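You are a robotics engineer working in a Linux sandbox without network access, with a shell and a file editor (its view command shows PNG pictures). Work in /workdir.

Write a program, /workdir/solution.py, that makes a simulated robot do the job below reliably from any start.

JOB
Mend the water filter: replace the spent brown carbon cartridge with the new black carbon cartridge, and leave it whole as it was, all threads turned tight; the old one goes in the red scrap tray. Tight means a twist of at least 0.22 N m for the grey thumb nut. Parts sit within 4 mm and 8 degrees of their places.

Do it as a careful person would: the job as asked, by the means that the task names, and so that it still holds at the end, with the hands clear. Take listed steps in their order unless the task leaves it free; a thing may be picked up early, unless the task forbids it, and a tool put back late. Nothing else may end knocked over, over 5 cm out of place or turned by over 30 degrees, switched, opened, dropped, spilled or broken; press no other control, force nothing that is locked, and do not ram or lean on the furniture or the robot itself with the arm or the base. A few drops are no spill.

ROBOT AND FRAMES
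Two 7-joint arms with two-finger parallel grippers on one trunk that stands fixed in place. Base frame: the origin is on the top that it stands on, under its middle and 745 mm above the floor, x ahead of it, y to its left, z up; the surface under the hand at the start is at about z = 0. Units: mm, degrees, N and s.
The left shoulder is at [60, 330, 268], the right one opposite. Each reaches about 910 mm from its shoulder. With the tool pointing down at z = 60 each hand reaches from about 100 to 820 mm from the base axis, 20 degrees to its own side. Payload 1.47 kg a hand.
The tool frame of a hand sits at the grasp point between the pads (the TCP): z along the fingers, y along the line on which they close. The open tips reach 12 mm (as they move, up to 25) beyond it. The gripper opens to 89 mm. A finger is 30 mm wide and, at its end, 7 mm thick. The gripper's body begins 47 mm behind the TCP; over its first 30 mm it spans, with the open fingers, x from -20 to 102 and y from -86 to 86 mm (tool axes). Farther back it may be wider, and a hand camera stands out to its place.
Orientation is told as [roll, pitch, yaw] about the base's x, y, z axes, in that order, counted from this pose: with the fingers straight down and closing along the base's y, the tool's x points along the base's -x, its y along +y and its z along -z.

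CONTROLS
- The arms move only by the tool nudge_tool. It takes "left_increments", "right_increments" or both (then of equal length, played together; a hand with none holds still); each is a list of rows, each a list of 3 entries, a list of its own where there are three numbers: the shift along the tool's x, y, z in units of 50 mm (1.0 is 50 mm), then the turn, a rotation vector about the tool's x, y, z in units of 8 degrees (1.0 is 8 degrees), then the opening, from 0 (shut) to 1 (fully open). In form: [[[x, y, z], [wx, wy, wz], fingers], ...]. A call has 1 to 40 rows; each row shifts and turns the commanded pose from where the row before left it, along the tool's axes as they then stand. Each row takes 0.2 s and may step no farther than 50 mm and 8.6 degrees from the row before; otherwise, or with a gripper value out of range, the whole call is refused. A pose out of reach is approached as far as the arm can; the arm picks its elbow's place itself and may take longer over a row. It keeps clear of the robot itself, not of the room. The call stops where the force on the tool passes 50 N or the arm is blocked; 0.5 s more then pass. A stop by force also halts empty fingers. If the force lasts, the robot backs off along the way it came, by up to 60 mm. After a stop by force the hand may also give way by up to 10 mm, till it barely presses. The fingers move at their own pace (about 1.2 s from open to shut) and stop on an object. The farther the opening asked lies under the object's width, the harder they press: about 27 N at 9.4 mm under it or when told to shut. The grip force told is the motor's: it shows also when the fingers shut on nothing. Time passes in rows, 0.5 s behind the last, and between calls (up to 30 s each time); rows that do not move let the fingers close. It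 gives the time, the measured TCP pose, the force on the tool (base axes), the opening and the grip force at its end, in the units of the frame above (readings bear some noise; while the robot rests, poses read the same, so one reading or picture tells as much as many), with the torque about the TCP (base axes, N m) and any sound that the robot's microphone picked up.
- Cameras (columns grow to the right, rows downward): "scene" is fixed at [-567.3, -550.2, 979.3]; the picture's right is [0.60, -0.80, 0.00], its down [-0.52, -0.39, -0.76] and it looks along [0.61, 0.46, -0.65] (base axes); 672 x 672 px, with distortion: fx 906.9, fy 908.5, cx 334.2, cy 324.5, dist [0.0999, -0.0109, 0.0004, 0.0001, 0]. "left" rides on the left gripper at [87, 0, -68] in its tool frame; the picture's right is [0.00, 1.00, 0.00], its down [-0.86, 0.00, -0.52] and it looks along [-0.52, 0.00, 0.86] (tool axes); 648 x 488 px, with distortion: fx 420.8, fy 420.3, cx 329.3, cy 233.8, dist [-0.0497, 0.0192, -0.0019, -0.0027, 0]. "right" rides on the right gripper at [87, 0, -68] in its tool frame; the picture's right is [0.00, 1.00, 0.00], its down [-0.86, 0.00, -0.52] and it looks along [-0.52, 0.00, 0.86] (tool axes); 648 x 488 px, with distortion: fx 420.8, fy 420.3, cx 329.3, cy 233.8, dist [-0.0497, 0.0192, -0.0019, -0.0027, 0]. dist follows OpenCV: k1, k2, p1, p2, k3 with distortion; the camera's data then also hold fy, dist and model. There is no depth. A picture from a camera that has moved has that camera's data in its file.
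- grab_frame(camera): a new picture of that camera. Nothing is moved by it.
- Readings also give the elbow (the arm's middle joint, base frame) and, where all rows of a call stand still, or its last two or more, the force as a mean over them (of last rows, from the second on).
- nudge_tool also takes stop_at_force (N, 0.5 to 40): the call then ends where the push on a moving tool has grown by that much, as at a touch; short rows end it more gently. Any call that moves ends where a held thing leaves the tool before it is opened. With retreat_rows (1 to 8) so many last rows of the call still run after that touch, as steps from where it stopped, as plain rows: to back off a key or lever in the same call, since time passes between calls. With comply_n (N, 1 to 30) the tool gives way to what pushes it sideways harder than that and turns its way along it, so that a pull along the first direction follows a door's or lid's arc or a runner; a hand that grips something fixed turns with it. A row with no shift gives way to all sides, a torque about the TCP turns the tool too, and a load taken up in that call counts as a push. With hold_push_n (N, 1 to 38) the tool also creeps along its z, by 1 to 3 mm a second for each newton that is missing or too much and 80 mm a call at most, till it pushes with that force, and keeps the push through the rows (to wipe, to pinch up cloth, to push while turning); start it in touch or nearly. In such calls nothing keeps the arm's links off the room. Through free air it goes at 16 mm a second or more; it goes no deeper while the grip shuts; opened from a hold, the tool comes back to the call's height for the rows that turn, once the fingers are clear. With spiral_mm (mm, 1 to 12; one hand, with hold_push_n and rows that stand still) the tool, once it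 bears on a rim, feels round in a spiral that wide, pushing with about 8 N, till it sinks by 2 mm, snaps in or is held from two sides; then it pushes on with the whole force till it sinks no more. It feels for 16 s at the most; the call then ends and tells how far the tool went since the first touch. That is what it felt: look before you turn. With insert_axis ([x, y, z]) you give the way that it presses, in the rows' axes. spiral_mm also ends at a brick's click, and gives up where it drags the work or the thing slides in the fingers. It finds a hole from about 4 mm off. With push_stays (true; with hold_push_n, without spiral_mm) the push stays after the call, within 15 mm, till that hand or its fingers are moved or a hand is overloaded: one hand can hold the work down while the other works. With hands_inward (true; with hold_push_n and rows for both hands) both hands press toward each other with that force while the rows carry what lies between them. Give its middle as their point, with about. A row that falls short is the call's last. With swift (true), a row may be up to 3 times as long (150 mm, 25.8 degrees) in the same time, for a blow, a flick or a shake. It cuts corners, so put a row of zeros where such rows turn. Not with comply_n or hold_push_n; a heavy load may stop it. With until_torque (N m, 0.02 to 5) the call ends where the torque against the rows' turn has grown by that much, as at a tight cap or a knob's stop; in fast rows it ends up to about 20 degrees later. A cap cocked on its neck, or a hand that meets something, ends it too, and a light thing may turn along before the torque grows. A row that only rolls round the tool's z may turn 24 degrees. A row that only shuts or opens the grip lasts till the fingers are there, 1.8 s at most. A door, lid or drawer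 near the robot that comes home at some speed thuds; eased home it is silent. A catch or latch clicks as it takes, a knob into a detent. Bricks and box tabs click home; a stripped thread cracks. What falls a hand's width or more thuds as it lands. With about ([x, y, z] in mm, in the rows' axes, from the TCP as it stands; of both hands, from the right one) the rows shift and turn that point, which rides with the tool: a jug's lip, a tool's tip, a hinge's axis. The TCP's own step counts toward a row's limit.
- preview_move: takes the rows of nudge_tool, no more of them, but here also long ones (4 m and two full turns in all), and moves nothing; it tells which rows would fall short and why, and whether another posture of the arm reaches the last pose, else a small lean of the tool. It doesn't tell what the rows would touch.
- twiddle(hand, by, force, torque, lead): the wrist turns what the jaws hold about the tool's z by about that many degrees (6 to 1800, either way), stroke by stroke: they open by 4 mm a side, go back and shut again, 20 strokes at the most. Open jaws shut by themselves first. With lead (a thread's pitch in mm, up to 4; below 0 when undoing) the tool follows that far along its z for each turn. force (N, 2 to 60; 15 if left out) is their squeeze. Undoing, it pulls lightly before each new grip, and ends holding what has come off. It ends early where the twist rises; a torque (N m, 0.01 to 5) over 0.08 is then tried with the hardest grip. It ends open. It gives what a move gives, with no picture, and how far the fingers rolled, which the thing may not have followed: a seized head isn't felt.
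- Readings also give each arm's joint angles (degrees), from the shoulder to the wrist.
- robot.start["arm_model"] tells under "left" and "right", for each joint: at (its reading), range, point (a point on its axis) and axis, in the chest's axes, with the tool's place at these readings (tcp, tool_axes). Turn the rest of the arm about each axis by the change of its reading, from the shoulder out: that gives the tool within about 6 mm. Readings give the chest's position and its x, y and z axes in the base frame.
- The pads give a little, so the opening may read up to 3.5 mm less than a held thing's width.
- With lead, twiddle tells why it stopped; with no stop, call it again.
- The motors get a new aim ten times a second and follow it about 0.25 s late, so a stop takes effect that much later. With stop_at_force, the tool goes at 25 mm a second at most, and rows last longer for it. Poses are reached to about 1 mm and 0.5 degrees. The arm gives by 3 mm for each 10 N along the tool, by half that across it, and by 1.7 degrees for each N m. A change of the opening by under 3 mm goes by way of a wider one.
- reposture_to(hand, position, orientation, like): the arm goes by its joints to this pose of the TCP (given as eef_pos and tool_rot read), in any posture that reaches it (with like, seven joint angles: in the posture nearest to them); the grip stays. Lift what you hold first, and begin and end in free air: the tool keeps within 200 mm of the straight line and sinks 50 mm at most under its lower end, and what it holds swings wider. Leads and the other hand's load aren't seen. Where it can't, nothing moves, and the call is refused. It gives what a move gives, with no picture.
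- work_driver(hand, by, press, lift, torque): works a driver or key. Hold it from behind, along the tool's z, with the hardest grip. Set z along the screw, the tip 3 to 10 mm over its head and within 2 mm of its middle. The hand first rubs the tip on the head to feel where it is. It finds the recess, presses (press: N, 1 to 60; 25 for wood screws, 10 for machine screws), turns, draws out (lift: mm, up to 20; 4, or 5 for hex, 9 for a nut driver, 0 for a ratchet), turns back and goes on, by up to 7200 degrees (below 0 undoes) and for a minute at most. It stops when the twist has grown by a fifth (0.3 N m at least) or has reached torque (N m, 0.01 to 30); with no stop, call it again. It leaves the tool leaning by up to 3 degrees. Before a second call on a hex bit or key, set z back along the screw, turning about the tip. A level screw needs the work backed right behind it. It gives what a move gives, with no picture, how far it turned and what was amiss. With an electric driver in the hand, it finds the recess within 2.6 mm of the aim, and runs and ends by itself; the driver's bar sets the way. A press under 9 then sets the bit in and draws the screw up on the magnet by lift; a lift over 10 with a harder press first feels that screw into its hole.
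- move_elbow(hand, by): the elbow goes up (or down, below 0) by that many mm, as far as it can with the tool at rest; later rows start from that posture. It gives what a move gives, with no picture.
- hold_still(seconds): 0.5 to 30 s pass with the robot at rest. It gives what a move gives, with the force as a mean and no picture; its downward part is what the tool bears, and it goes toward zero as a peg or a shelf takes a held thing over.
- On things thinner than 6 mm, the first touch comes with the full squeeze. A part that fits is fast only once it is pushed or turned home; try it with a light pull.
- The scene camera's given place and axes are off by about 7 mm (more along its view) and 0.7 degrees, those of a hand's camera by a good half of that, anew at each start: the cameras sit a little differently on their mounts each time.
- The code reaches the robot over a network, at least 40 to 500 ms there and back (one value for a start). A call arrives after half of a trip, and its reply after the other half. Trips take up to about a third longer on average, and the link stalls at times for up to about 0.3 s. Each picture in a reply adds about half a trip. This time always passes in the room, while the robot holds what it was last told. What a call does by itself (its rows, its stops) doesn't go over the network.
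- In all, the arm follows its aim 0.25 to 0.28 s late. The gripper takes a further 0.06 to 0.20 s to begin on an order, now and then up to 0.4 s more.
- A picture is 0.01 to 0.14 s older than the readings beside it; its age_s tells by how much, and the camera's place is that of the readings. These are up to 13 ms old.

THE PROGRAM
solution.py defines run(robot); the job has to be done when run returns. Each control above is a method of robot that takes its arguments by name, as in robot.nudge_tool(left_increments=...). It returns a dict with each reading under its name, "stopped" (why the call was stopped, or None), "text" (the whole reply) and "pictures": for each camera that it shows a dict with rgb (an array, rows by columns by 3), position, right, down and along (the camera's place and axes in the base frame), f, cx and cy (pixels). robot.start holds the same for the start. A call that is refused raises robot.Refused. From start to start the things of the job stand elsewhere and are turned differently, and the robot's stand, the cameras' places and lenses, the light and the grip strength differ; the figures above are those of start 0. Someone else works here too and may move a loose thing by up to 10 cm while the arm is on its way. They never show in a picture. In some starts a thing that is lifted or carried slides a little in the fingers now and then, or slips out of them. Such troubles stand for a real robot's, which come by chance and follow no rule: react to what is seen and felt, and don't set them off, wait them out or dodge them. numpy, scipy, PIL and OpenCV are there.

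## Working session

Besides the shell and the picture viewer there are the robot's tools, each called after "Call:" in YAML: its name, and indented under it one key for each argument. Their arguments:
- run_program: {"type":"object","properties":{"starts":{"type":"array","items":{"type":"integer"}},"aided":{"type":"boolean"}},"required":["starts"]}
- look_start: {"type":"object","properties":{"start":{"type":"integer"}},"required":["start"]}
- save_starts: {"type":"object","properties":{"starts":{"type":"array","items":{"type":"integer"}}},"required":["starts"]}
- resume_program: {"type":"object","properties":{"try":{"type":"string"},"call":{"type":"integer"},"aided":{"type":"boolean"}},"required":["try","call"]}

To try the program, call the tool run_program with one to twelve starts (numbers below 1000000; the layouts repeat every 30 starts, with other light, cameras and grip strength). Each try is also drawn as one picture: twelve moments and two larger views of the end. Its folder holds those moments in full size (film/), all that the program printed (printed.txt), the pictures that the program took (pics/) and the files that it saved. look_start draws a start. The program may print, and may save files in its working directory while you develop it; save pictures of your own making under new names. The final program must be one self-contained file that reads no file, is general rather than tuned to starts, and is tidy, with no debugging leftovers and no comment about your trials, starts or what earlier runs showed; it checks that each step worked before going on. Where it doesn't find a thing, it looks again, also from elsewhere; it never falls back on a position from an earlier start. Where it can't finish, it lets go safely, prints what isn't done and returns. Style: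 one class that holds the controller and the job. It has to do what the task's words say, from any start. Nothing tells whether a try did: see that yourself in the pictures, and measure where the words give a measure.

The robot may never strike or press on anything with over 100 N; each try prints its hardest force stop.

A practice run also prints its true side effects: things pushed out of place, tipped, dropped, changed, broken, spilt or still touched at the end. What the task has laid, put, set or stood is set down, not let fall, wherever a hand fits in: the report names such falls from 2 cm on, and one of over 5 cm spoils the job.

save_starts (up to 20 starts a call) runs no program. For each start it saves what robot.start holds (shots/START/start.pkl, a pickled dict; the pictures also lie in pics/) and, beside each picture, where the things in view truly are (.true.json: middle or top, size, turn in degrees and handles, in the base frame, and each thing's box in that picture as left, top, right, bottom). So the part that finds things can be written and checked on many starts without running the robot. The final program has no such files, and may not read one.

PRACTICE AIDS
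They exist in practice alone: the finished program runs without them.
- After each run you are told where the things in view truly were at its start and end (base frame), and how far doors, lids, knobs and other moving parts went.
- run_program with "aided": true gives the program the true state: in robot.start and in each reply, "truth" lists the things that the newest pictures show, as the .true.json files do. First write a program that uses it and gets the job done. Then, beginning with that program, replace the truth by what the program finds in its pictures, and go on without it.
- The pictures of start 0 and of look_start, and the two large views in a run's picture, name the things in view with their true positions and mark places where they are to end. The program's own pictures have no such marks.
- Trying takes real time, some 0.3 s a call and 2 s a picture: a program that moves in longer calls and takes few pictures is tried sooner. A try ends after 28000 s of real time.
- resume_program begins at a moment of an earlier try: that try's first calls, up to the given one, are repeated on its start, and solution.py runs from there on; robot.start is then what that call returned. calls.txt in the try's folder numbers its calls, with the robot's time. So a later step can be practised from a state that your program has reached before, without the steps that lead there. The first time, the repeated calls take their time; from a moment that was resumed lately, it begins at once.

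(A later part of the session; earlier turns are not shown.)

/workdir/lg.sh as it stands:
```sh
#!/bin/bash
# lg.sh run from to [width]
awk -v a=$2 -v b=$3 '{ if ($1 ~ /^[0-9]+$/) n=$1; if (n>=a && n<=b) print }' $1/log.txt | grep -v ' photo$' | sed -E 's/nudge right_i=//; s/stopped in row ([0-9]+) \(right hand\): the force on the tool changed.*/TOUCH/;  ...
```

```bash
cd /workdir && ./lg.sh runs/016_start56 165 320 220
```

```text
165 t=222/539 1 p[203.7,-324.7,77.2] r[0,-35,-139] F[0.4,-0.1,-0.1] T-0.01 w55.7 q[9,-20,12,166,-9,67,-16] 
 HOLD pleated prior [ 201.3 -326.6 40.2] fit [ 201.3 -326.6 40.2] true [ 202. -326. 40.] tilt 0 lean 35.1 [0.89 0.86]
167 t=223/546 2 p[203.4,-325.2,53.4] r[0,-35,-139] F[-0.3,-1.3,-0.1] T0.01 w55.7 q[8,-15,12,167,-11,61,-14] 
168 t=224/551 6 stop_at=4.0 p[203.7,-326.3,37.1] r[0,-35,-139] F[-0.2,0.8,0.2] T-0.02 w55.7 q[8,-10,12,167,-12,57,-12] TOUCH
169 t=226/554 1 p[203.6,-326.3,37.0] r[0,-35,-139] F[-0.9,0.4,0.0] T0.03 w73.5 q[8,-10,12,167,-12,57,-12] 
170 t=227/557 3 p[201.4,-326.7,68.1] r[0,-35,-139] F[-0.7,-0.8,-1.1] T0.02 w73.5 q[9,-19,12,167,-10,65,-16] 
=== STEP 4 spacer park call 170
172 t=232/567 23 p[167.2,22.0,251.5] r[0,0,-137] F[-0.4,0.3,0.3] T-0.02 w88.3 q[22,-29,43,133,21,71,11] 
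173 t=233/569 1 p[167.4,21.7,251.4] r[0,0,-137] F[-0.4,-0.3,0.0] T-0.01 w88.3 q[22,-29,43,133,21,71,11] 
 FILTER spacer [166.1 23.7 0. ] blue [166. 24. 32.] base [173.0,34.0,91.0] -36.0
176 t=236/579 11 p[167.7,27.7,166.7] r[0,-35,-126] F[0.1,-0.2,0.0] T-0.03 w73.8 q[24,20,48,111,-2,89,22] 
177 t=237/581 1 p[168.1,27.8,167.2] r[0,-35,-126] F[-0.2,0.0,0.7] T-0.03 w73.8 q[24,19,49,111,-2,89,22] 
 PART spacer [165.8 23.7 92. ] true [166. 24. 92.] guess [166.1 23.7 92. ] tilt 0 q (0.91,0.67)
179 t=238/585 2 p[167.0,27.5,140.4] r[0,-35,-126] F[-0.9,-1.0,0.8] T0.01 w73.8 q[25,22,48,113,-4,85,23] 
180 t=239/587 1 p[167.2,26.1,140.3] r[0,-35,-126] F[0.7,0.5,1.0] T-0.03 w73.8 q[24,21,48,113,-4,85,23] 
181 t=241/590 4 stop_at=4.0 p[168.1,25.6,120.0] r[0,-35,-126] F[0.8,0.8,0.1] T0.04 w73.8 q[25,24,47,114,-5,82,23] 
182 t=241/592 1 p[168.0,25.6,121.1] r[0,-35,-126] F[-0.9,0.3,-0.1] T-0.04 w73.8 q[25,23,47,114,-5,82,23] 
183 t=243/597 1 p[168.0,25.8,121.3] r[0,-35,-126] F[0.0,0.5,0.4] T0.0 w55.8 q[25,23,47,114,-5,82,23] 
184 t=246/610 11 p[168.4,25.7,221.7] r[0,-35,-127] F[0.0,0.6,-0.3] T-0.02 w42.7 q[23,14,49,107,1,97,20] stopped in row 11 (right hand): the held thing left the tool; the commanded pose is now the measured one
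 SLIP spacer [168. 26. 222. 53. 35.]
185 t=247/615 1 p[168.4,25.7,221.7] r[0,-35,-127] F[-0.8,-0.1,-0.6] T0.03 w73.7 q[23,14,49,107,1,97,20] 
187 t=250/621 10 p[167.0,23.1,249.4] r[0,0,-137] F[-0.5,-0.2,0.0] T0.02 w73.7 q[23,-29,43,133,21,70,11] 
188 t=251/622 1 p[167.0,23.2,249.3] r[0,0,-137] F[0.4,-0.3,0.8] T0.0 w73.7 q[23,-29,43,133,21,70,11] 
191 t=252/628 2 p[166.9,23.1,249.3] r[0,0,-137] F[0.3,-0.1,0.4] T0.0 w88.7 q[23,-29,43,133,21,70,12] 
192 t=253/629 1 p[166.9,23.2,249.3] r[0,0,-137] F[0.3,-0.3,0.7] T0.02 w88.7 q[23,-29,43,133,21,70,12] 
 FILTER spacer [166.1 23.9 0. ] blue [166. 24. 32.] base [173.0,34.0,91.0] -36.0
195 t=256/639 11 p[167.8,27.7,167.1] r[0,-35,-126] F[0.1,0.5,-0.9] T-0.02 w73.6 q[24,19,48,111,-2,89,22] 
196 t=257/640 1 p[168.1,27.8,167.5] r[0,-34,-126] F[-0.4,0.4,-0.6] T0.0 w73.6 q[24,19,48,111,-2,89,22] 
 PART spacer [165.5 23.4 92. ] true [166. 24. 92.] guess [166.1 23.9 92. ] tilt 0 q (0.9,0.66)
198 t=258/646 2 p[168.2,25.6,140.3] r[0,-35,-126] F[-0.1,0.7,0.5] T-0.01 w73.6 q[25,21,47,114,-4,85,22] 
199 t=259/647 1 p[167.1,25.6,140.7] r[0,-34,-126] F[0.5,-0.5,0.7] T-0.03 w73.6 q[25,21,48,114,-4,85,22] 
200 t=261/652 4 stop_at=4.0 p[167.0,26.6,120.4] r[0,-34,-126] F[0.3,-0.6,-0.2] T0.0 w73.6 q[26,23,46,115,-5,82,23] 
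201 t=262/653 1 p[167.3,26.5,121.3] r[0,-34,-126] F[0.0,0.0,0.0] T-0.03 w73.6 q[26,23,47,115,-5,82,23] 
202 t=262/654 1 p[167.8,25.6,121.3] r[0,-34,-126] F[0.2,0.0,-0.2] T-0.01 w73.6 q[25,23,47,115,-5,82,23] 
203 t=264/660 1 p[167.8,25.7,121.4] r[0,-34,-126] F[-0.4,0.2,-0.2] T-0.01 w56.2 q[26,23,47,115,-5,82,23] 
204 t=266/676 11 p[167.0,25.9,223.7] r[0,-34,-126] F[0.2,0.4,0.5] T0.01 w56.2 q[21,14,51,107,1,97,21] 
206 t=270/687 11 p[108.1,-106.8,67.9] r[0,-34,-171] F[0.4,0.3,-0.5] T0.03 w56.2 q[12,-13,45,158,38,64,18] 
207 t=271/690 1 p[108.0,-106.7,68.0] r[0,-34,-170] F[-0.8,0.2,-0.7] T-0.04 w56.2 q[12,-13,45,158,38,64,18] 
 HOLD spacer prior [ 105. -107. 38.6] fit [ 105. -107. 38.6] true [ 106. -107. 39.] tilt 1 lean 34.5 [0.96 0.96]
209 t=272/696 3 p[107.9,-106.3,43.9] r[0,-34,-170] F[0.9,-0.2,-0.4] T0.01 w56.2 q[11,-6,47,159,36,56,19] 
210 t=274/701 6 stop_at=4.0 p[108.3,-104.4,29.2] r[0,-34,-170] F[0.0,0.0,0.3] T-0.01 w56.2 q[11,-1,47,159,34,52,20] TOUCH
211 t=275/705 1 p[108.2,-104.4,29.1] r[0,-34,-170] F[-0.1,-0.1,0.0] T-0.01 w74.1 q[11,-1,47,159,34,52,20] 
212 t=276/708 3 p[107.5,-104.8,60.2] r[0,-34,-171] F[0.3,0.3,0.2] T0.01 w74.1 q[12,-11,46,158,37,61,19] 
=== STEP 5 old scrap call 212
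214 t=280/716 14 p[167.8,22.4,250.6] r[0,0,-167] F[0.2,0.2,-0.9] T0.01 w88.4 q[12,-36,51,132,28,74,35] 
215 t=280/718 1 p[167.9,22.2,250.6] r[0,0,-167] F[0.2,0.3,0.9] T0.04 w88.4 q[12,-36,51,132,28,74,35] 
 FILTER old [166.5 24. 0. ] blue [166. 24. 32.] base [173.0,34.0,91.0] -36.0
218 t=284/729 12 p[168.6,21.6,145.8] r[0,-35,164] F[-0.2,-0.4,-0.4] T0.03 w74.1 q[3,-7,50,139,42,66,45] 
219 t=285/731 1 p[168.2,21.2,145.3] r[0,-35,164] F[-0.6,0.1,-0.3] T-0.02 w74.1 q[4,-7,50,139,42,66,45] 
 PART old [165.6 24.2 62. ] true [166. 24. 62.] guess [166.5 24. 62. ] tilt 0 q (0.93,0.61)
221 t=286/737 1 p[168.6,21.6,130.8] r[0,-35,164] F[-0.7,-0.7,1.1] T0.05 w74.1 q[4,-4,51,140,42,63,45] 
222 t=286/740 1 p[168.0,23.4,128.4] r[0,-35,164] F[0.2,0.9,0.3] T0.02 w74.1 q[4,-3,51,140,41,62,45] 
223 t=288/744 7 stop_at=4.0 p[167.5,22.7,97.7] r[0,-35,164] F[-1.1,-0.9,-0.9] T0.04 w74.1 q[4,3,52,142,39,55,45] 
224 t=289/748 1 p[168.4,23.8,97.7] r[0,-35,164] F[-0.3,0.1,0.4] T-0.03 w74.1 q[4,3,52,141,39,54,45] 
225 t=291/753 1 p[168.4,23.8,97.7] r[0,-35,164] F[-0.1,0.1,0.1] T-0.02 w54.4 q[4,3,52,141,39,54,45] 
226 t=294/766 14 p[169.2,23.2,231.3] r[0,-35,164] F[-0.3,-0.2,-0.1] T0.02 w54.4 q[2,-18,47,131,44,84,48] 
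228 t=297/775 11 p[190.8,237.5,82.1] r[0,-35,118] F[-0.5,-0.3,-1.5] T0.02 w54.4 q[31,31,45,123,27,11,104] 
229 t=298/777 1 p[190.4,237.5,81.7] r[0,-35,118] F[0.2,0.0,0.2] T-0.02 w54.4 q[31,31,45,123,27,11,104] 
 HOLD old prior [189.2 240.1 46. ] fit [189.2 240.1 46. ] true [189. 240. 46.] tilt 0 lean 35.0 [0.84 0.84]
231 t=299/783 3 p[190.5,237.5,56.5] r[0,-35,118] F[1.0,-0.8,-0.4] T-0.02 w54.4 q[32,35,44,123,27,8,102] 
232 t=301/787 6 stop_at=4.0 p[190.4,236.8,39.8] r[0,-35,118] F[0.7,0.0,0.5] T0.02 w54.4 q[33,38,43,123,27,6,100] TOUCH
233 t=302/790 1 p[190.4,236.8,39.7] r[0,-35,118] F[-0.7,-0.5,-0.1] T0.0 w71.9 q[33,38,43,123,27,6,100] 
234 t=304/792 3 p[189.7,236.7,69.4] r[0,-35,118] F[0.0,0.0,-0.6] T-0.01 w71.9 q[32,33,44,123,28,9,102] 
235 preview row 9,10,11,12,13 (row 9: the arm would meet the other arm; short by 2.0 mm and 7.0 degrees; no clear posture reaches the last pose from here; it does with the tool turned by [-8.0,13.0,0.0] degrees about the
 to [208. 240. 210. -15. 0.]
236 preview row 6,7,8 (row 6: the arm would meet the other arm; short by 0.0 mm and 7.0 degrees; no clear posture reaches the last pose from here; it does with the tool turned by [-8.0,13.0,0.0] degrees about the base ax
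 to [208. 240. 210. -15. 0.]
237 preview row 13,14,15 (row 13: the arm would meet the other arm; short by 25.0 mm and 0.0 degrees; no clear posture reaches the last pose from here; it does with the tool turned by [-8.0,13.0,0.0] degrees about the ba
 to [208. 240. 210. -15. 0.]
238 preview row 7,8,9 (row 7: the arm would meet the other arm; short by 19.0 mm and 5.0 degrees; no clear posture reaches the last pose from here; it does with the tool turned by [-8.0,13.0,0.0] degrees about the base a
 to [208. 240. 210. -15. 0.]
239 preview row 7,8,9 (row 7: the arm would meet the other arm; short by 26.0 mm and 6.0 degrees; no clear posture reaches the last pose from here; it does with the tool turned by [-8.0,13.0,0.0] degrees about the base a
 to [208. 240. 210. -15. 0.]
240 preview row 8,9,10 (row 8: the arm would meet the other arm; short by 9.0 mm and 2.0 degrees; no clear posture reaches the last pose from here; it does with the tool turned by [-8.0,13.0,0.0] degrees about the base a
 to [208. 240. 210. -15. 0.]
241 preview row 13,14,15 (row 13: the arm would meet the other arm; short by 24.0 mm and 0.0 degrees; no clear posture reaches the last pose from here; it does with the tool turned by [-8.0,13.0,0.0] degrees about the ba
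 to [208. 240. 210. -15. 0.]
242 preview row 4,5,6,7,8,9 (row 4: the arm would meet the other arm; short by 2.0 mm and 7.0 degrees; no clear posture reaches the last pose from here; it does with the tool turned by [-8.0,13.0,0.0] degrees about the b
 to [208. 240. 210. -15. 0.]
243 preview row 14,15 (row 14: the arm would meet the other arm; short by 24.0 mm and 0.0 degrees; no clear posture reaches the last pose from here; it does with the tool turned by [-8.0,13.0,0.0] degrees about the base 
 to [208. 240. 210. -15. 0.]
245 t=310/817 20 p[252.1,251.5,232.6] r[0,0,-164] F[-0.2,0.0,0.8] T0.0 w88.9 q[95,31,-32,78,16,75,47] 
246 t=311/819 1 p[252.2,251.4,232.4] r[0,0,-164] F[0.3,-0.7,0.3] T0.01 w88.9 q[95,31,-32,78,16,75,47] 
 TRAY [212. 240. 4.] [211.0,240.0,6.0]
249 t=313/825 3 p[232.6,250.8,200.9] r[0,0,-163] F[-0.2,-0.5,0.2] T0.0 w88.9 q[98,31,-33,84,17,70,46] 
250 t=314/827 1 p[232.8,250.8,201.2] r[0,0,-163] F[-0.3,-0.3,-0.1] T0.01 w88.9 q[98,31,-33,84,17,70,46] 
 PART old [189.2 238.2 4. ] true [189. 239. 4.] guess [189.2 239.4 4. ] tilt 0 q (0.93,0.6)
=== STEP 6 new install call 251
253 t=317/837 14 p[167.5,25.4,245.2] r[0,0,-166] F[0.7,0.5,-0.9] T0.01 w88.9 q[107,-23,-30,134,-12,67,71] 
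254 t=318/839 1 p[167.5,25.6,245.1] r[0,0,-166] F[-0.5,-0.1,-0.6] T-0.01 w88.9 q[107,-23,-30,134,-12,67,71] 
 FILTER blue [165.9 24.1 0. ] blue [166. 24. 32.] base [173.0,34.0,91.0] -36.0
257 t=328/860 40 p[13.5,-147.3,115.6] r[0,-25,-46] F[-0.2,0.0,-0.1] T0.0 w74.0 q[143,-30,-29,160,-21,73,-3] 
258 t=329/865 6 p[27.6,-198.3,77.7] r[1,-33,-46] F[-0.5,0.0,0.4] T0.0 w73.7 q[145,-26,-29,167,-20,71,1] 
259 t=330/866 1 p[27.4,-198.2,77.9] r[1,-33,-46] F[-0.5,1.1,0.0] T-0.05 w73.7 q[145,-26,-29,167,-21,71,1] 
 PART new [ 27.3 -199.9 0. ] true [ 27. -199. 0.] guess [ 27.5 -200.5 0. ] tilt 0 q (0.9,0.84)
261 t=331/871 1 p[26.3,-197.5,62.6] r[1,-33,-46] F[0.4,-0.1,0.1] T0.0 w74.0 q[146,-21,-30,167,-20,66,0] 
262 t=332/873 1 p[25.4,-198.0,64.5] r[0,-35,-46] F[1.2,0.7,-0.8] T0.0 w74.0 q[146,-19,-30,166,-19,68,-1] 
263 t=333/874 1 p[24.9,-198.4,66.1] r[0,-35,-46] F[-0.2,-1.1,0.3] T0.03 w73.5 q[146,-20,-30,166,-18,68,-1] 
264 t=335/878 7 stop_at=4.0 p[25.4,-196.8,36.7] r[0,-35,-46] F[0.5,0.2,0.5] T0.02 w74.2 q[147,-11,-31,166,-17,59,-3] 
265 t=336/880 1 p[25.1,-198.0,36.0] r[0,-35,-46] F[-0.2,0.2,0.3] T0.0 w74.2 q[147,-11,-31,166,-17,59,-2] 
266 t=337/884 1 p[25.1,-198.0,36.1] r[0,-35,-46] F[-0.2,-0.5,0.1] T0.01 w55.0 q[147,-11,-31,166,-17,59,-2] 
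267 t=338/887 4 p[25.4,-198.1,71.0] r[0,-35,-46] F[-0.3,0.5,-1.0] T-0.02 w55.0 q[147,-21,-31,165,-19,70,0] 
269 t=340/894 40 p[15.4,-158.9,118.3] r[0,-35,-46] F[-0.3,-0.2,-0.6] T0.03 w55.0 q[148,-21,-31,155,-18,79,-3] right hand out of reach,approached as far as the arm can: row 4 (row 4: the arm would meet the robot's body; s
270 t=344/907 6 p[15.6,-159.8,114.1] r[0,-64,-45] F[0.0,1.3,-0.4] T0.02 w55.0 q[16,-38,106,138,9,93,-36] 
271 preview row 2,3,4,5,6,7,8,9,10,11,12,13,14 (row 2: the arm would meet the robot's body; short by 5.0 mm and 8.0 degrees; another posture of the arm reaches the last pose)
 to [169. 23. 98. -17. 35.]
272 preview row 2,3,4,5,6,7,8,9,10,11,12,13,14 (row 2: the arm would meet the robot's body; short by 5.0 mm and 8.0 degrees; another posture of the arm reaches the last pose)
 to [168. 22. 98. -37. 35.]
273 preview row 3,4,5,6,7,8,9,10,11 (row 3: the arm would meet the robot's body; short by 0.0 mm and 16.0 degrees; another posture of the arm reaches the last pose)
 to [ 300. -100. 380. 45. 0.]
274 preview row 3,4,5,6,7,8,9,10,11,12,13,14,15 (row 3: the arm would meet the robot's body; short by 0.0 mm and 16.0 degrees; another posture of the arm reaches the last pose)
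 to [ 300. -100. 380. 45. 0.]
275 preview row 3,4,5,6,7,8,9,10,11,12,13 (row 3: the arm would meet the robot's body; short by 22.0 mm and 15.0 degrees; another posture of the arm reaches the last pose)
 to [ 90. -198. 36. 48. 35.]
276 preview row 3,4,5,6,7,8,9,10,11,12,13,14,15 (row 3: the arm would meet the robot's body; short by 2.0 mm and 29.0 degrees; another posture of the arm reaches the last pose)
 to [ 90. -198. 36. 48. 35.]
277 preview row 3,4,5,6,7,8,9,10,11,12 (row 3: the arm would meet the robot's body; short by 22.0 mm and 15.0 degrees; another posture of the arm reaches the last pose)
 to [ 89. -197. 36. 78. 35.]
278 preview row 3,4,5,6,7,8,9,10,11,12,13,14 (row 3: the arm would meet the robot's body; short by 4.0 mm and 27.0 degrees; another posture of the arm reaches the last pose)
 to [ 89. -197. 36. 78. 35.]
279 preview row 3,4,5,6,7,8,9,10,11,12,13,14 (row 3: the arm would meet the robot's body; short by 22.0 mm and 15.0 degrees; another posture of the arm reaches the last pose)
 to [ 91. -199. 36. 28. 35.]
280 preview row 2,3,4,5,6,7,8,9,10,11,12,13,14 (row 2: the arm would meet the robot's body; short by 5.0 mm and 8.0 degrees; another posture of the arm reaches the last pose)
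 to [ 91. -199. 36. 28. 35.]
281 preview row 3,4,5,6,7,8,9,10,11,12,13,14,15 (row 3: the arm would meet the robot's body; short by 22.0 mm and 15.0 degrees; another posture of the arm reaches the last pose)
 to [ 91. -200. 36. 8. 35.]
282 preview row 2,3,4,5,6,7,8,9,10,11,12,13,14,15 (row 2: the arm would meet the robot's body; short by 5.0 mm and 8.0 degrees; another posture of the arm reaches the last pose)
 to [ 91. -200. 36. 8. 35.]
283 preview row 9 (row 9: the arm would meet the robot's body; short by 7.0 mm and 1.0 degrees; another posture of the arm reaches the last pose)
 to [ 85. -199. 36. 158. 35.]
284 preview row 7 (row 7: the arm would meet the robot's body; short by 20.0 mm and 0.0 degrees; another posture of the arm reaches the last pose)
 to [ 85. -199. 36. 158. 35.]
285 preview row 4,5,6,7,8,9,10,11,12,14 (row 4: the arm would meet the robot's body; short by 15.0 mm and 13.0 degrees; another posture of the arm reaches the last pose)
 to [ 85. -199. 36. 158. 35.]
286 preview row 3,4,5,6,7,8,9,10,11 (row 3: the arm would meet the robot's body; short by 16.0 mm and 27.0 degrees; another posture of the arm reaches the last pose)
 to [ 85. -199. 36. 158. 35.]
287 preview row 3,4,5,6,7,8,9,10,11 (row 3: the arm would meet the robot's body; short by 0.0 mm and 16.0 degrees; another posture of the arm reaches the last pose)
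 to [ 300. -100. 380. 45. 0.]
288 preview row 3,4,5,6,7,8,9,10,11,12,13,14,15 (row 3: the arm would meet the robot's body; short by 0.0 mm and 16.0 degrees; another posture of the arm reaches the last pose)
 to [ 300. -100. 380. 45. 0.]
 NOSET [ 88. -200. 0.] wood
289 preview row 3,4,5,6,7,8,9,10,11,12,13,14 (row 3: the arm would meet the robot's body; short by 22.0 mm and 15.0 degrees; another posture of the arm reaches the last pose)
 to [ 394. -342. 36. 58. 35.]
290 preview row 3,4,5,6,7,8,9,10,11,12,13,14,15 (row 3: the arm would meet the robot's body; short by 2.0 mm and 29.0 degrees; another posture of the arm reaches the last pose)
 to [ 394. -342. 36. 58. 35.]
291 preview row 3,4,5,6,7,8,9,10,11,12,13,14 (row 3: the arm would meet the robot's body; short by 22.0 mm and 15.0 degrees; another posture of the arm reaches the last pose)
 to [ 390. -342. 36. 128. 35.]
292 preview row 3,4,5,6,7,8,9,10,11,12 (row 3: the arm would meet the robot's body; short by 2.0 mm and 29.0 degrees; another posture of the arm reaches the last pose)
 to [ 390. -342. 36. 128. 35.]
293 preview row 3,4,5,6,7,8,9,10,11,12,13,14 (row 3: the arm would meet the robot's body; short by 22.0 mm and 15.0 degrees; another posture of the arm reaches the last pose)
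 to [ 390. -342. 36. 148. 35.]
294 preview row 3,4,5,6,7,8,9,10,11,12,13 (row 3: the arm would meet the robot's body; short by 2.0 mm and 29.0 degrees; another posture of the arm reaches the last pose)
 to [ 390. -342. 36. 148. 35.]
295 preview row 3,4,5,6,7,8,9,10,11 (row 3: the arm would meet the robot's body; short by 0.0 mm and 16.0 degrees; another posture of the arm reaches the last pose)
 to [ 300. -100. 380. 45. 0.]
296 preview row 3,4,5,6,7,8,9,10,11,12,13,14,15 (row 3: the arm would meet the robot's body; short by 0.0 mm and 16.0 degrees; another posture of the arm reaches the last pose)
 to [ 300. -100. 380. 45. 0.]
 NOSET [ 392. -344. 0.] wood
297 preview row 3,4,5,6,7,8,9,10,11,12,13 (row 3: the arm would meet the robot's body; short by 22.0 mm and 15.0 degrees; another posture of the arm reaches the last pose)
 to [ 311. -341. 36. 107. 35.]
298 preview row 3,4,5,6,7,8,9,10,11,12,13 (row 3: the arm would meet the robot's body; short by 2.0 mm and 28.0 degrees; another posture of the arm reaches the last pose)
 to [ 311. -341. 36. 107. 35.]
299 preview row 3,4,5,6,7,8,9,10,11,12,13 (row 3: the arm would meet the robot's body; short by 22.0 mm and 15.0 degrees; another posture of the arm reaches the last pose)
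 to [ 314. -342. 36. 37. 35.]
300 preview row 3,4,5,6,7,8,9,10,11,12,13,14,15 (row 3: the arm would meet the robot's body; short by 2.0 mm and 29.0 degrees; another posture of the arm reaches the last pose)
 to [ 314. -342. 36. 37. 35.]
301 preview row 3,4,5,6,7,8,9,10,11,12,13 (row 3: the arm would meet the robot's body; short by 22.0 mm and 15.0 degrees; another posture of the arm reaches the last pose)
 to [ 310. -342. 36. 127. 35.]
302 preview row 3,4,5,6,7,8,9,10,11,12 (row 3: the arm would meet the robot's body; short by 1.0 mm and 28.0 degrees; another posture of the arm reaches the last pose)
 to [ 310. -342. 36. 127. 35.]
303 preview row 3,4,5,6,7,8,9,10,11 (row 3: the arm would meet the robot's body; short by 0.0 mm and 16.0 degrees; another posture of the arm reaches the last pose)
 to [ 300. -100. 380. 45. 0.]
304 preview row 3,4,5,6,7,8,9,10,11,12,13,14,15 (row 3: the arm would meet the robot's body; short by 0.0 mm and 16.0 degrees; another posture of the arm reaches the last pose)
 to [ 300. -100. 380. 45. 0.]
 NOSET [ 312. -344. 0.] wood
305 preview row 3,4,5,6,7,8,9,10,11,12,13,14 (row 3: the arm would meet the robot's body; short by 22.0 mm and 15.0 degrees; another posture of the arm reaches the last pose)
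 to [ 456. -341. 36. 88. 35.]
306 preview row 3,4,5,6,7,8,9,10,11,12,13,14 (row 3: the arm would meet the robot's body; short by 2.0 mm and 29.0 degrees; another posture of the arm reaches the last pose)
 to [ 456. -341. 36. 88. 35.]
307 preview row 3,4,5,6,7,8,9,10,11 (row 3: the arm would meet the robot's body; short by 0.0 mm and 16.0 degrees; another posture of the arm reaches the last pose)
 to [ 300. -100. 380. 45. 0.]
308 preview row 3,4,5,6,7,8,9,10,11,12,13,14,15 (row 3: the arm would meet the robot's body; short by 0.0 mm and 16.0 degrees; another posture of the arm reaches the last pose)
 to [ 300. -100. 380. 45. 0.]
 NOSET [ 456. -344. 0.] wood
309 preview row 15 (row 15: the arm would meet the robot's body; short by 29.0 mm and 0.0 degrees; another posture of the arm reaches the last pose)
 to [293. -89. 36. 196. 35.]
310 preview row 3,4,5,6,7,8,9,10,11,12 (row 3: the arm would meet the robot's body; short by 22.0 mm and 15.0 degrees; another posture of the arm reaches the last pose)
 to [293. -89. 36. 196. 35.]
311 preview row 3,4,5,6,7,8,9,10,11,12,13,14,15 (row 3: the arm would meet the robot's body; short by 21.0 mm and 15.0 degrees; another posture of the arm reaches the last pose)
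 to [293. -89. 36. 196. 35.]
312 preview row 7 (row 7: the arm would meet the robot's body; short by 46.0 mm and 0.0 degrees; another posture of the arm reaches the last pose)
 to [293. -88. 36. 176. 35.]
313 preview row 3,4,5,6,7,8,9,10,11,12 (row 3: the arm would meet the robot's body; short by 22.0 mm and 15.0 degrees; another posture of the arm reaches the last pose)
 to [293. -88. 36. 176. 35.]
314 preview row 3,4,5,6,7,8,9,10,11,12,13,14 (row 3: the arm would meet the robot's body; short by 21.0 mm and 15.0 degrees; another posture of the arm reaches the last pose)
 to [293. -88. 36. 176. 35.]
315 preview row 3,4,5,6,7,8,9,10,11 (row 3: the arm would meet the robot's body; short by 0.0 mm and 16.0 degrees; another posture of the arm reaches the last pose)
 to [ 300. -100. 380. 45. 0.]
316 preview row 3,4,5,6,7,8,9,10,11,12,13,14,15 (row 3: the arm would meet the robot's body; short by 0.0 mm and 16.0 degrees; another posture of the arm reaches the last pose)
 to [ 300. -100. 380. 45. 0.]
 NOSET [296. -88. 0.] wood
317 t=353/1091 19 stop_at=4.0 p[15.4,-161.0,59.1] r[0,-64,-45] F[0.1,0.4,-0.9] T0.02 w55.0 q[7,-44,117,138,16,86,-37] TOUCH
318 t=354/1094 1 p[15.4,-161.0,59.0] r[0,-64,-45] F[0.1,0.0,-0.2] T-0.04 w73.0 q[7,-44,118,138,16,86,-37] 
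319 t=355/1096 3 p[15.1,-160.8,89.0] r[0,-64,-45] F[-0.4,0.4,-0.2] T0.0 w73.0 q[11,-40,112,138,12,90,-36] 
```

```bash
cd /workdir && cat elb.py; cat fk.py; python3 elb.py runs/016_*; cat truth_all.txt | cut -c1-200 | head -40
```

```text
import re,sys,numpy as np
from fk import fk
for r in sys.argv[1:]:
    L=[(m[1],np.array(eval(m[2]))) for m in (re.match(r'(\d+) t=.* q(\[.*?\])',l) for l in open(r+'/log.txt')) if m]
    E=np.array([fk(q)[3] for n,q in L]); k=E[:,2].argmin()
    print(r[5:],'lowest elbow',E[k].round(),'call',L[k][0],L[k][1],'max x',E[:,0].max().round(),'j3 max',max(q[2] for n,q in L), 'min y',E[:,1].min().round())
import pickle,numpy as np,re,sys
from scipy.spatial.transform import Rotation as Rot
st=pickle.load(open('/workdir/shots/1/start.pkl','rb')); M=st['arm_model']
def fk(q,h='right'):
    m=M[h]; pass
    R=np.eye(3); t=np.zeros(3); P=[]
    for k in range(7):
        j={n:m[n][k] for n in ('point','axis','at')}; p=np.array(j['point']); P.append(R@p+t)
        r=Rot.from_rotvec(np.array(j['axis'])*(q[k]-j['at']),degrees=True).as_matrix()
        t=t+R@(p-r@p); R=R@r
    P.append(R@np.array(m['tcp'])+t)
    return np.array(P)+[0,0,268]
if __name__=='__main__':
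    for f in sys.argv[1:]:
        last=None
        for l in open(f):
            if 'STEP' in l: print(l.strip())
            m=re.match(r'(\d+) t=.* p(\[.*?\]) r(\[.*?\]).* q(\[.*?\])',l)
            if m:
                q=np.array(eval(m[4])); P=fk(q)
                if (last is None or np.abs(P[3]-last).max()>60): print(m[1],np.round(eval(m[2])),m[3],q,'elbow',P[3].round()); last=P[3]
016_start39 lowest elbow [189. -87. 380.] call 191 [59 58 16 64 -8 94 13] max x 300.0 j3 max 64 min y -583.0
016_start40 lowest elbow [-148. -500.  397.] call 283 [ 36 -74 -17 170 -16  84  -4] max x 245.0 j3 max 64 min y -527.0
016_start42 lowest elbow [ 191. -132.  447.] call 167 [ 50  44  31  93 -40  84 -17] max x 192.0 j3 max 63 min y -403.0
016_start55 lowest elbow [ 327. -459.  242.] call 187 [-34 101 126 138 -69 122 -28] max x 342.0 j3 max 166 min y -604.0
016_start56 lowest elbow [-165. -311.  462.] call 318 [  7 -44 118 138  16  86 -37] max x 217.0 j3 max 118 min y -392.0
016_start65 lowest elbow [ -4. -69. 396.] call 211 [-66 -60 114 107 101  72  65] max x 214.0 j3 max 114 min y -399.0
016_start73 lowest elbow [  59. -618.  341.] call 457 [-100   79  110  165  -68   84   31] max x 343.0 j3 max 160 min y -618.0
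016_start77 lowest elbow [-206. -257.  380.] call 75 [ -6 -73  59 148  55  91  86] max x 182.0 j3 max 121 min y -442.0
--- 0 [371.4, 123.7, 389.2] [0.0, 0.0, 0.0] [347.3, -180.7, 389.8] [0.0, 0.0, 0.0] [0.1, 0.1, 268.0] [-567.3 -550.2  979.3] [60.0, 330.0, 0.0]
    green tray [247.0, -269.0, 6.0] [130.0, 130.0, 12.0] -96.0 [0.0, 12.0]
    new black carbon cartridge [103.0, -221.0, 15.0] [56.0, 56.0, 30.0] -158.0 [0.0, 30.0]
    purifier scrap [261.0, 190.0, 4.0] [124.0, 124.0] -90.0 None
    red scrap tray [261.0, 190.0, 6.0] [130.0, 130.0, 12.0] -90.0 [0.0, 12.0]
    water filter base [157.0, -12.0, 91.0] [132.0, 155.0, 181.0] -108.0 [0.0, 181.0]
    water filter leaflet [478.0, 9.0, 133.0] [420.0, 193.0, 265.0] -99.0 [0.0, 265.0]
    blue mineral cartridge [146.0, -8.0, 47.0] [56.0, 56.0, 30.0] -108.0 [32.0, 62.0]
    clear filter housing [146.0, -8.0, 94.0] [75.0, 75.0, 124.0] -108.0 [32.0, 156.0]
    spent brown carbon cartridge [146.0, -8.0, 77.0] [56.0, 56.0, 30.0] -108.0 [62.0, 92.0]
    orange spacer disc [146.0, -8.0, 98.0] [56.0, 56.0, 12.0] -108.0 [92.0, 104.0]
    white pleated cartridge [146.0, -8.0, 119.0] [56.0, 56.0, 30.0] -108.0 [104.0, 134.0]
    grey thumb nut [146.0, -8.0, 163.0] [38.0, 38.0, 14.0] -108.0 [156.0, 170.0]
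    yellow end cap [146.0, -8.0, 180.0] [22.0, 22.0, 16.0] -108.0 [172.0, 188.0]
--- 1 [387.0, 60.3, 355.0] [0.0, 0.0, 0.0] [342.6, -189.9, 345.1] [0.0, 0.0, 0.0] [-0.1, 0.0, 268.0] [  -78.2 -1057.7   579.6] [60.0, 330.0, 0.0]
    green tray [232.0, -242.0, 6.0] [130.0, 130.0, 12.0] -89.0 [0.0, 12.0]
    red scrap tray [261.0, 190.0, 6.0] [130.0, 130.0, 12.0] -90.0 [0.0, 12.0]
    water filter base [216.0, -37.0, 91.0] [132.0, 155.0, 181.0] -78.0 [0.0, 181.0]
    water filter leaflet [469.0, 9.0, 133.0] [420.0, 193.0, 265.0] -87.0 [0.0, 265.0]
    new black carbon cartridge [232.0, -242.0, 19.0] [56.0, 56.0, 30.0] 91.0 [4.0, 34.0]
    blue mineral cartridge [205.0, -39.0, 47.0] [56.0, 56.0, 30.0] -78.0 [32.0, 62.0]
    clear filter housing [205.0, -39.0, 94.0] [75.0, 75.0, 124.0] -78.0 [32.0, 156.0]
    spent brown carbon cartridge [205.0, -39.0, 77.0] [56.0, 56.0, 30.0] -78.0 [62.0, 92.0]
    orange spacer disc [205.0, -39.0, 98.0] [56.0, 56.0, 12.0] -78.0 [92.0, 104.0]
    white pleated cartridge [205.0, -39.0, 119.0] [56.0, 56.0, 30.0] -78.0 [104.0, 134.0]
    grey thumb nut [205.0, -39.0, 163.0] [38.0, 38.0, 14.0] -78.0 [156.0, 170.0]
    yellow end cap [205.0, -39.0, 180.0] [22.0, 22.0, 16.0] -78.0 [172.0, 188.0]
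--- 2 [508.4, 32.2, 352.6] [0.0, 0.0, 0.0] [354.9, -296.5, 374.7] [0.1, -0.1, 0.1] [0.1, 0.0, 268.0] [-913.5 -969.6  822.1] [60.0, 330.0, 0.0]
    green tray [250.0, -311.0, 6.0] [130.0, 130.0, 12.0] -77.0 [0.0, 12.0]
    purifier scrap [265.0, 188.0, 4.0] [124.0, 124.0] -92.0 None
    water filter base [191.0, -83.0, 91.0] [132.0, 155.0, 181.0] -70.0 [0.0, 181.0]
    water filter leaflet [478.0, -5.0, 133.0] [420.0, 193.0, 265.0] -94.0 [0.0, 265.0]
    new black carbon cartridge [284.0, -329.0, 19.0] [56.0, 56.0, 30.0] 143.0 [4.0, 34.0]
    blue mineral cartridge [180.0, -87.0, 47.0] [56.0, 56.0, 30.0] -70.0 [32.0, 62.0]
    clear filter housing [180.0, -87.0, 94.0] [75.0, 75.0, 124.0] -70.0 [32.0, 156.0]
    spent brown carbon cartridge [180.0, -87.0, 77.0] [56.0, 56.0, 30.0] -70.0 [62.0, 92.0]
    orange spacer disc [180.0, -87.0, 98.0] [56.0, 56.0, 12.0] -70.0 [92.0, 104.0]
    white pleated cartridge [180.0, -87.0, 119.0] [56.0, 56.0, 30.0] -70.0 [104.0, 134.0]
    grey thumb nut [180.0, -87.0, 163.0] [38.0, 38.0, 14.0] -70.0 [156.0, 170.0]
    yellow end cap [180.0, -87.0, 180.0] [22.0, 22.0, 16.0] -70.0 [172.0, 188.0]
```

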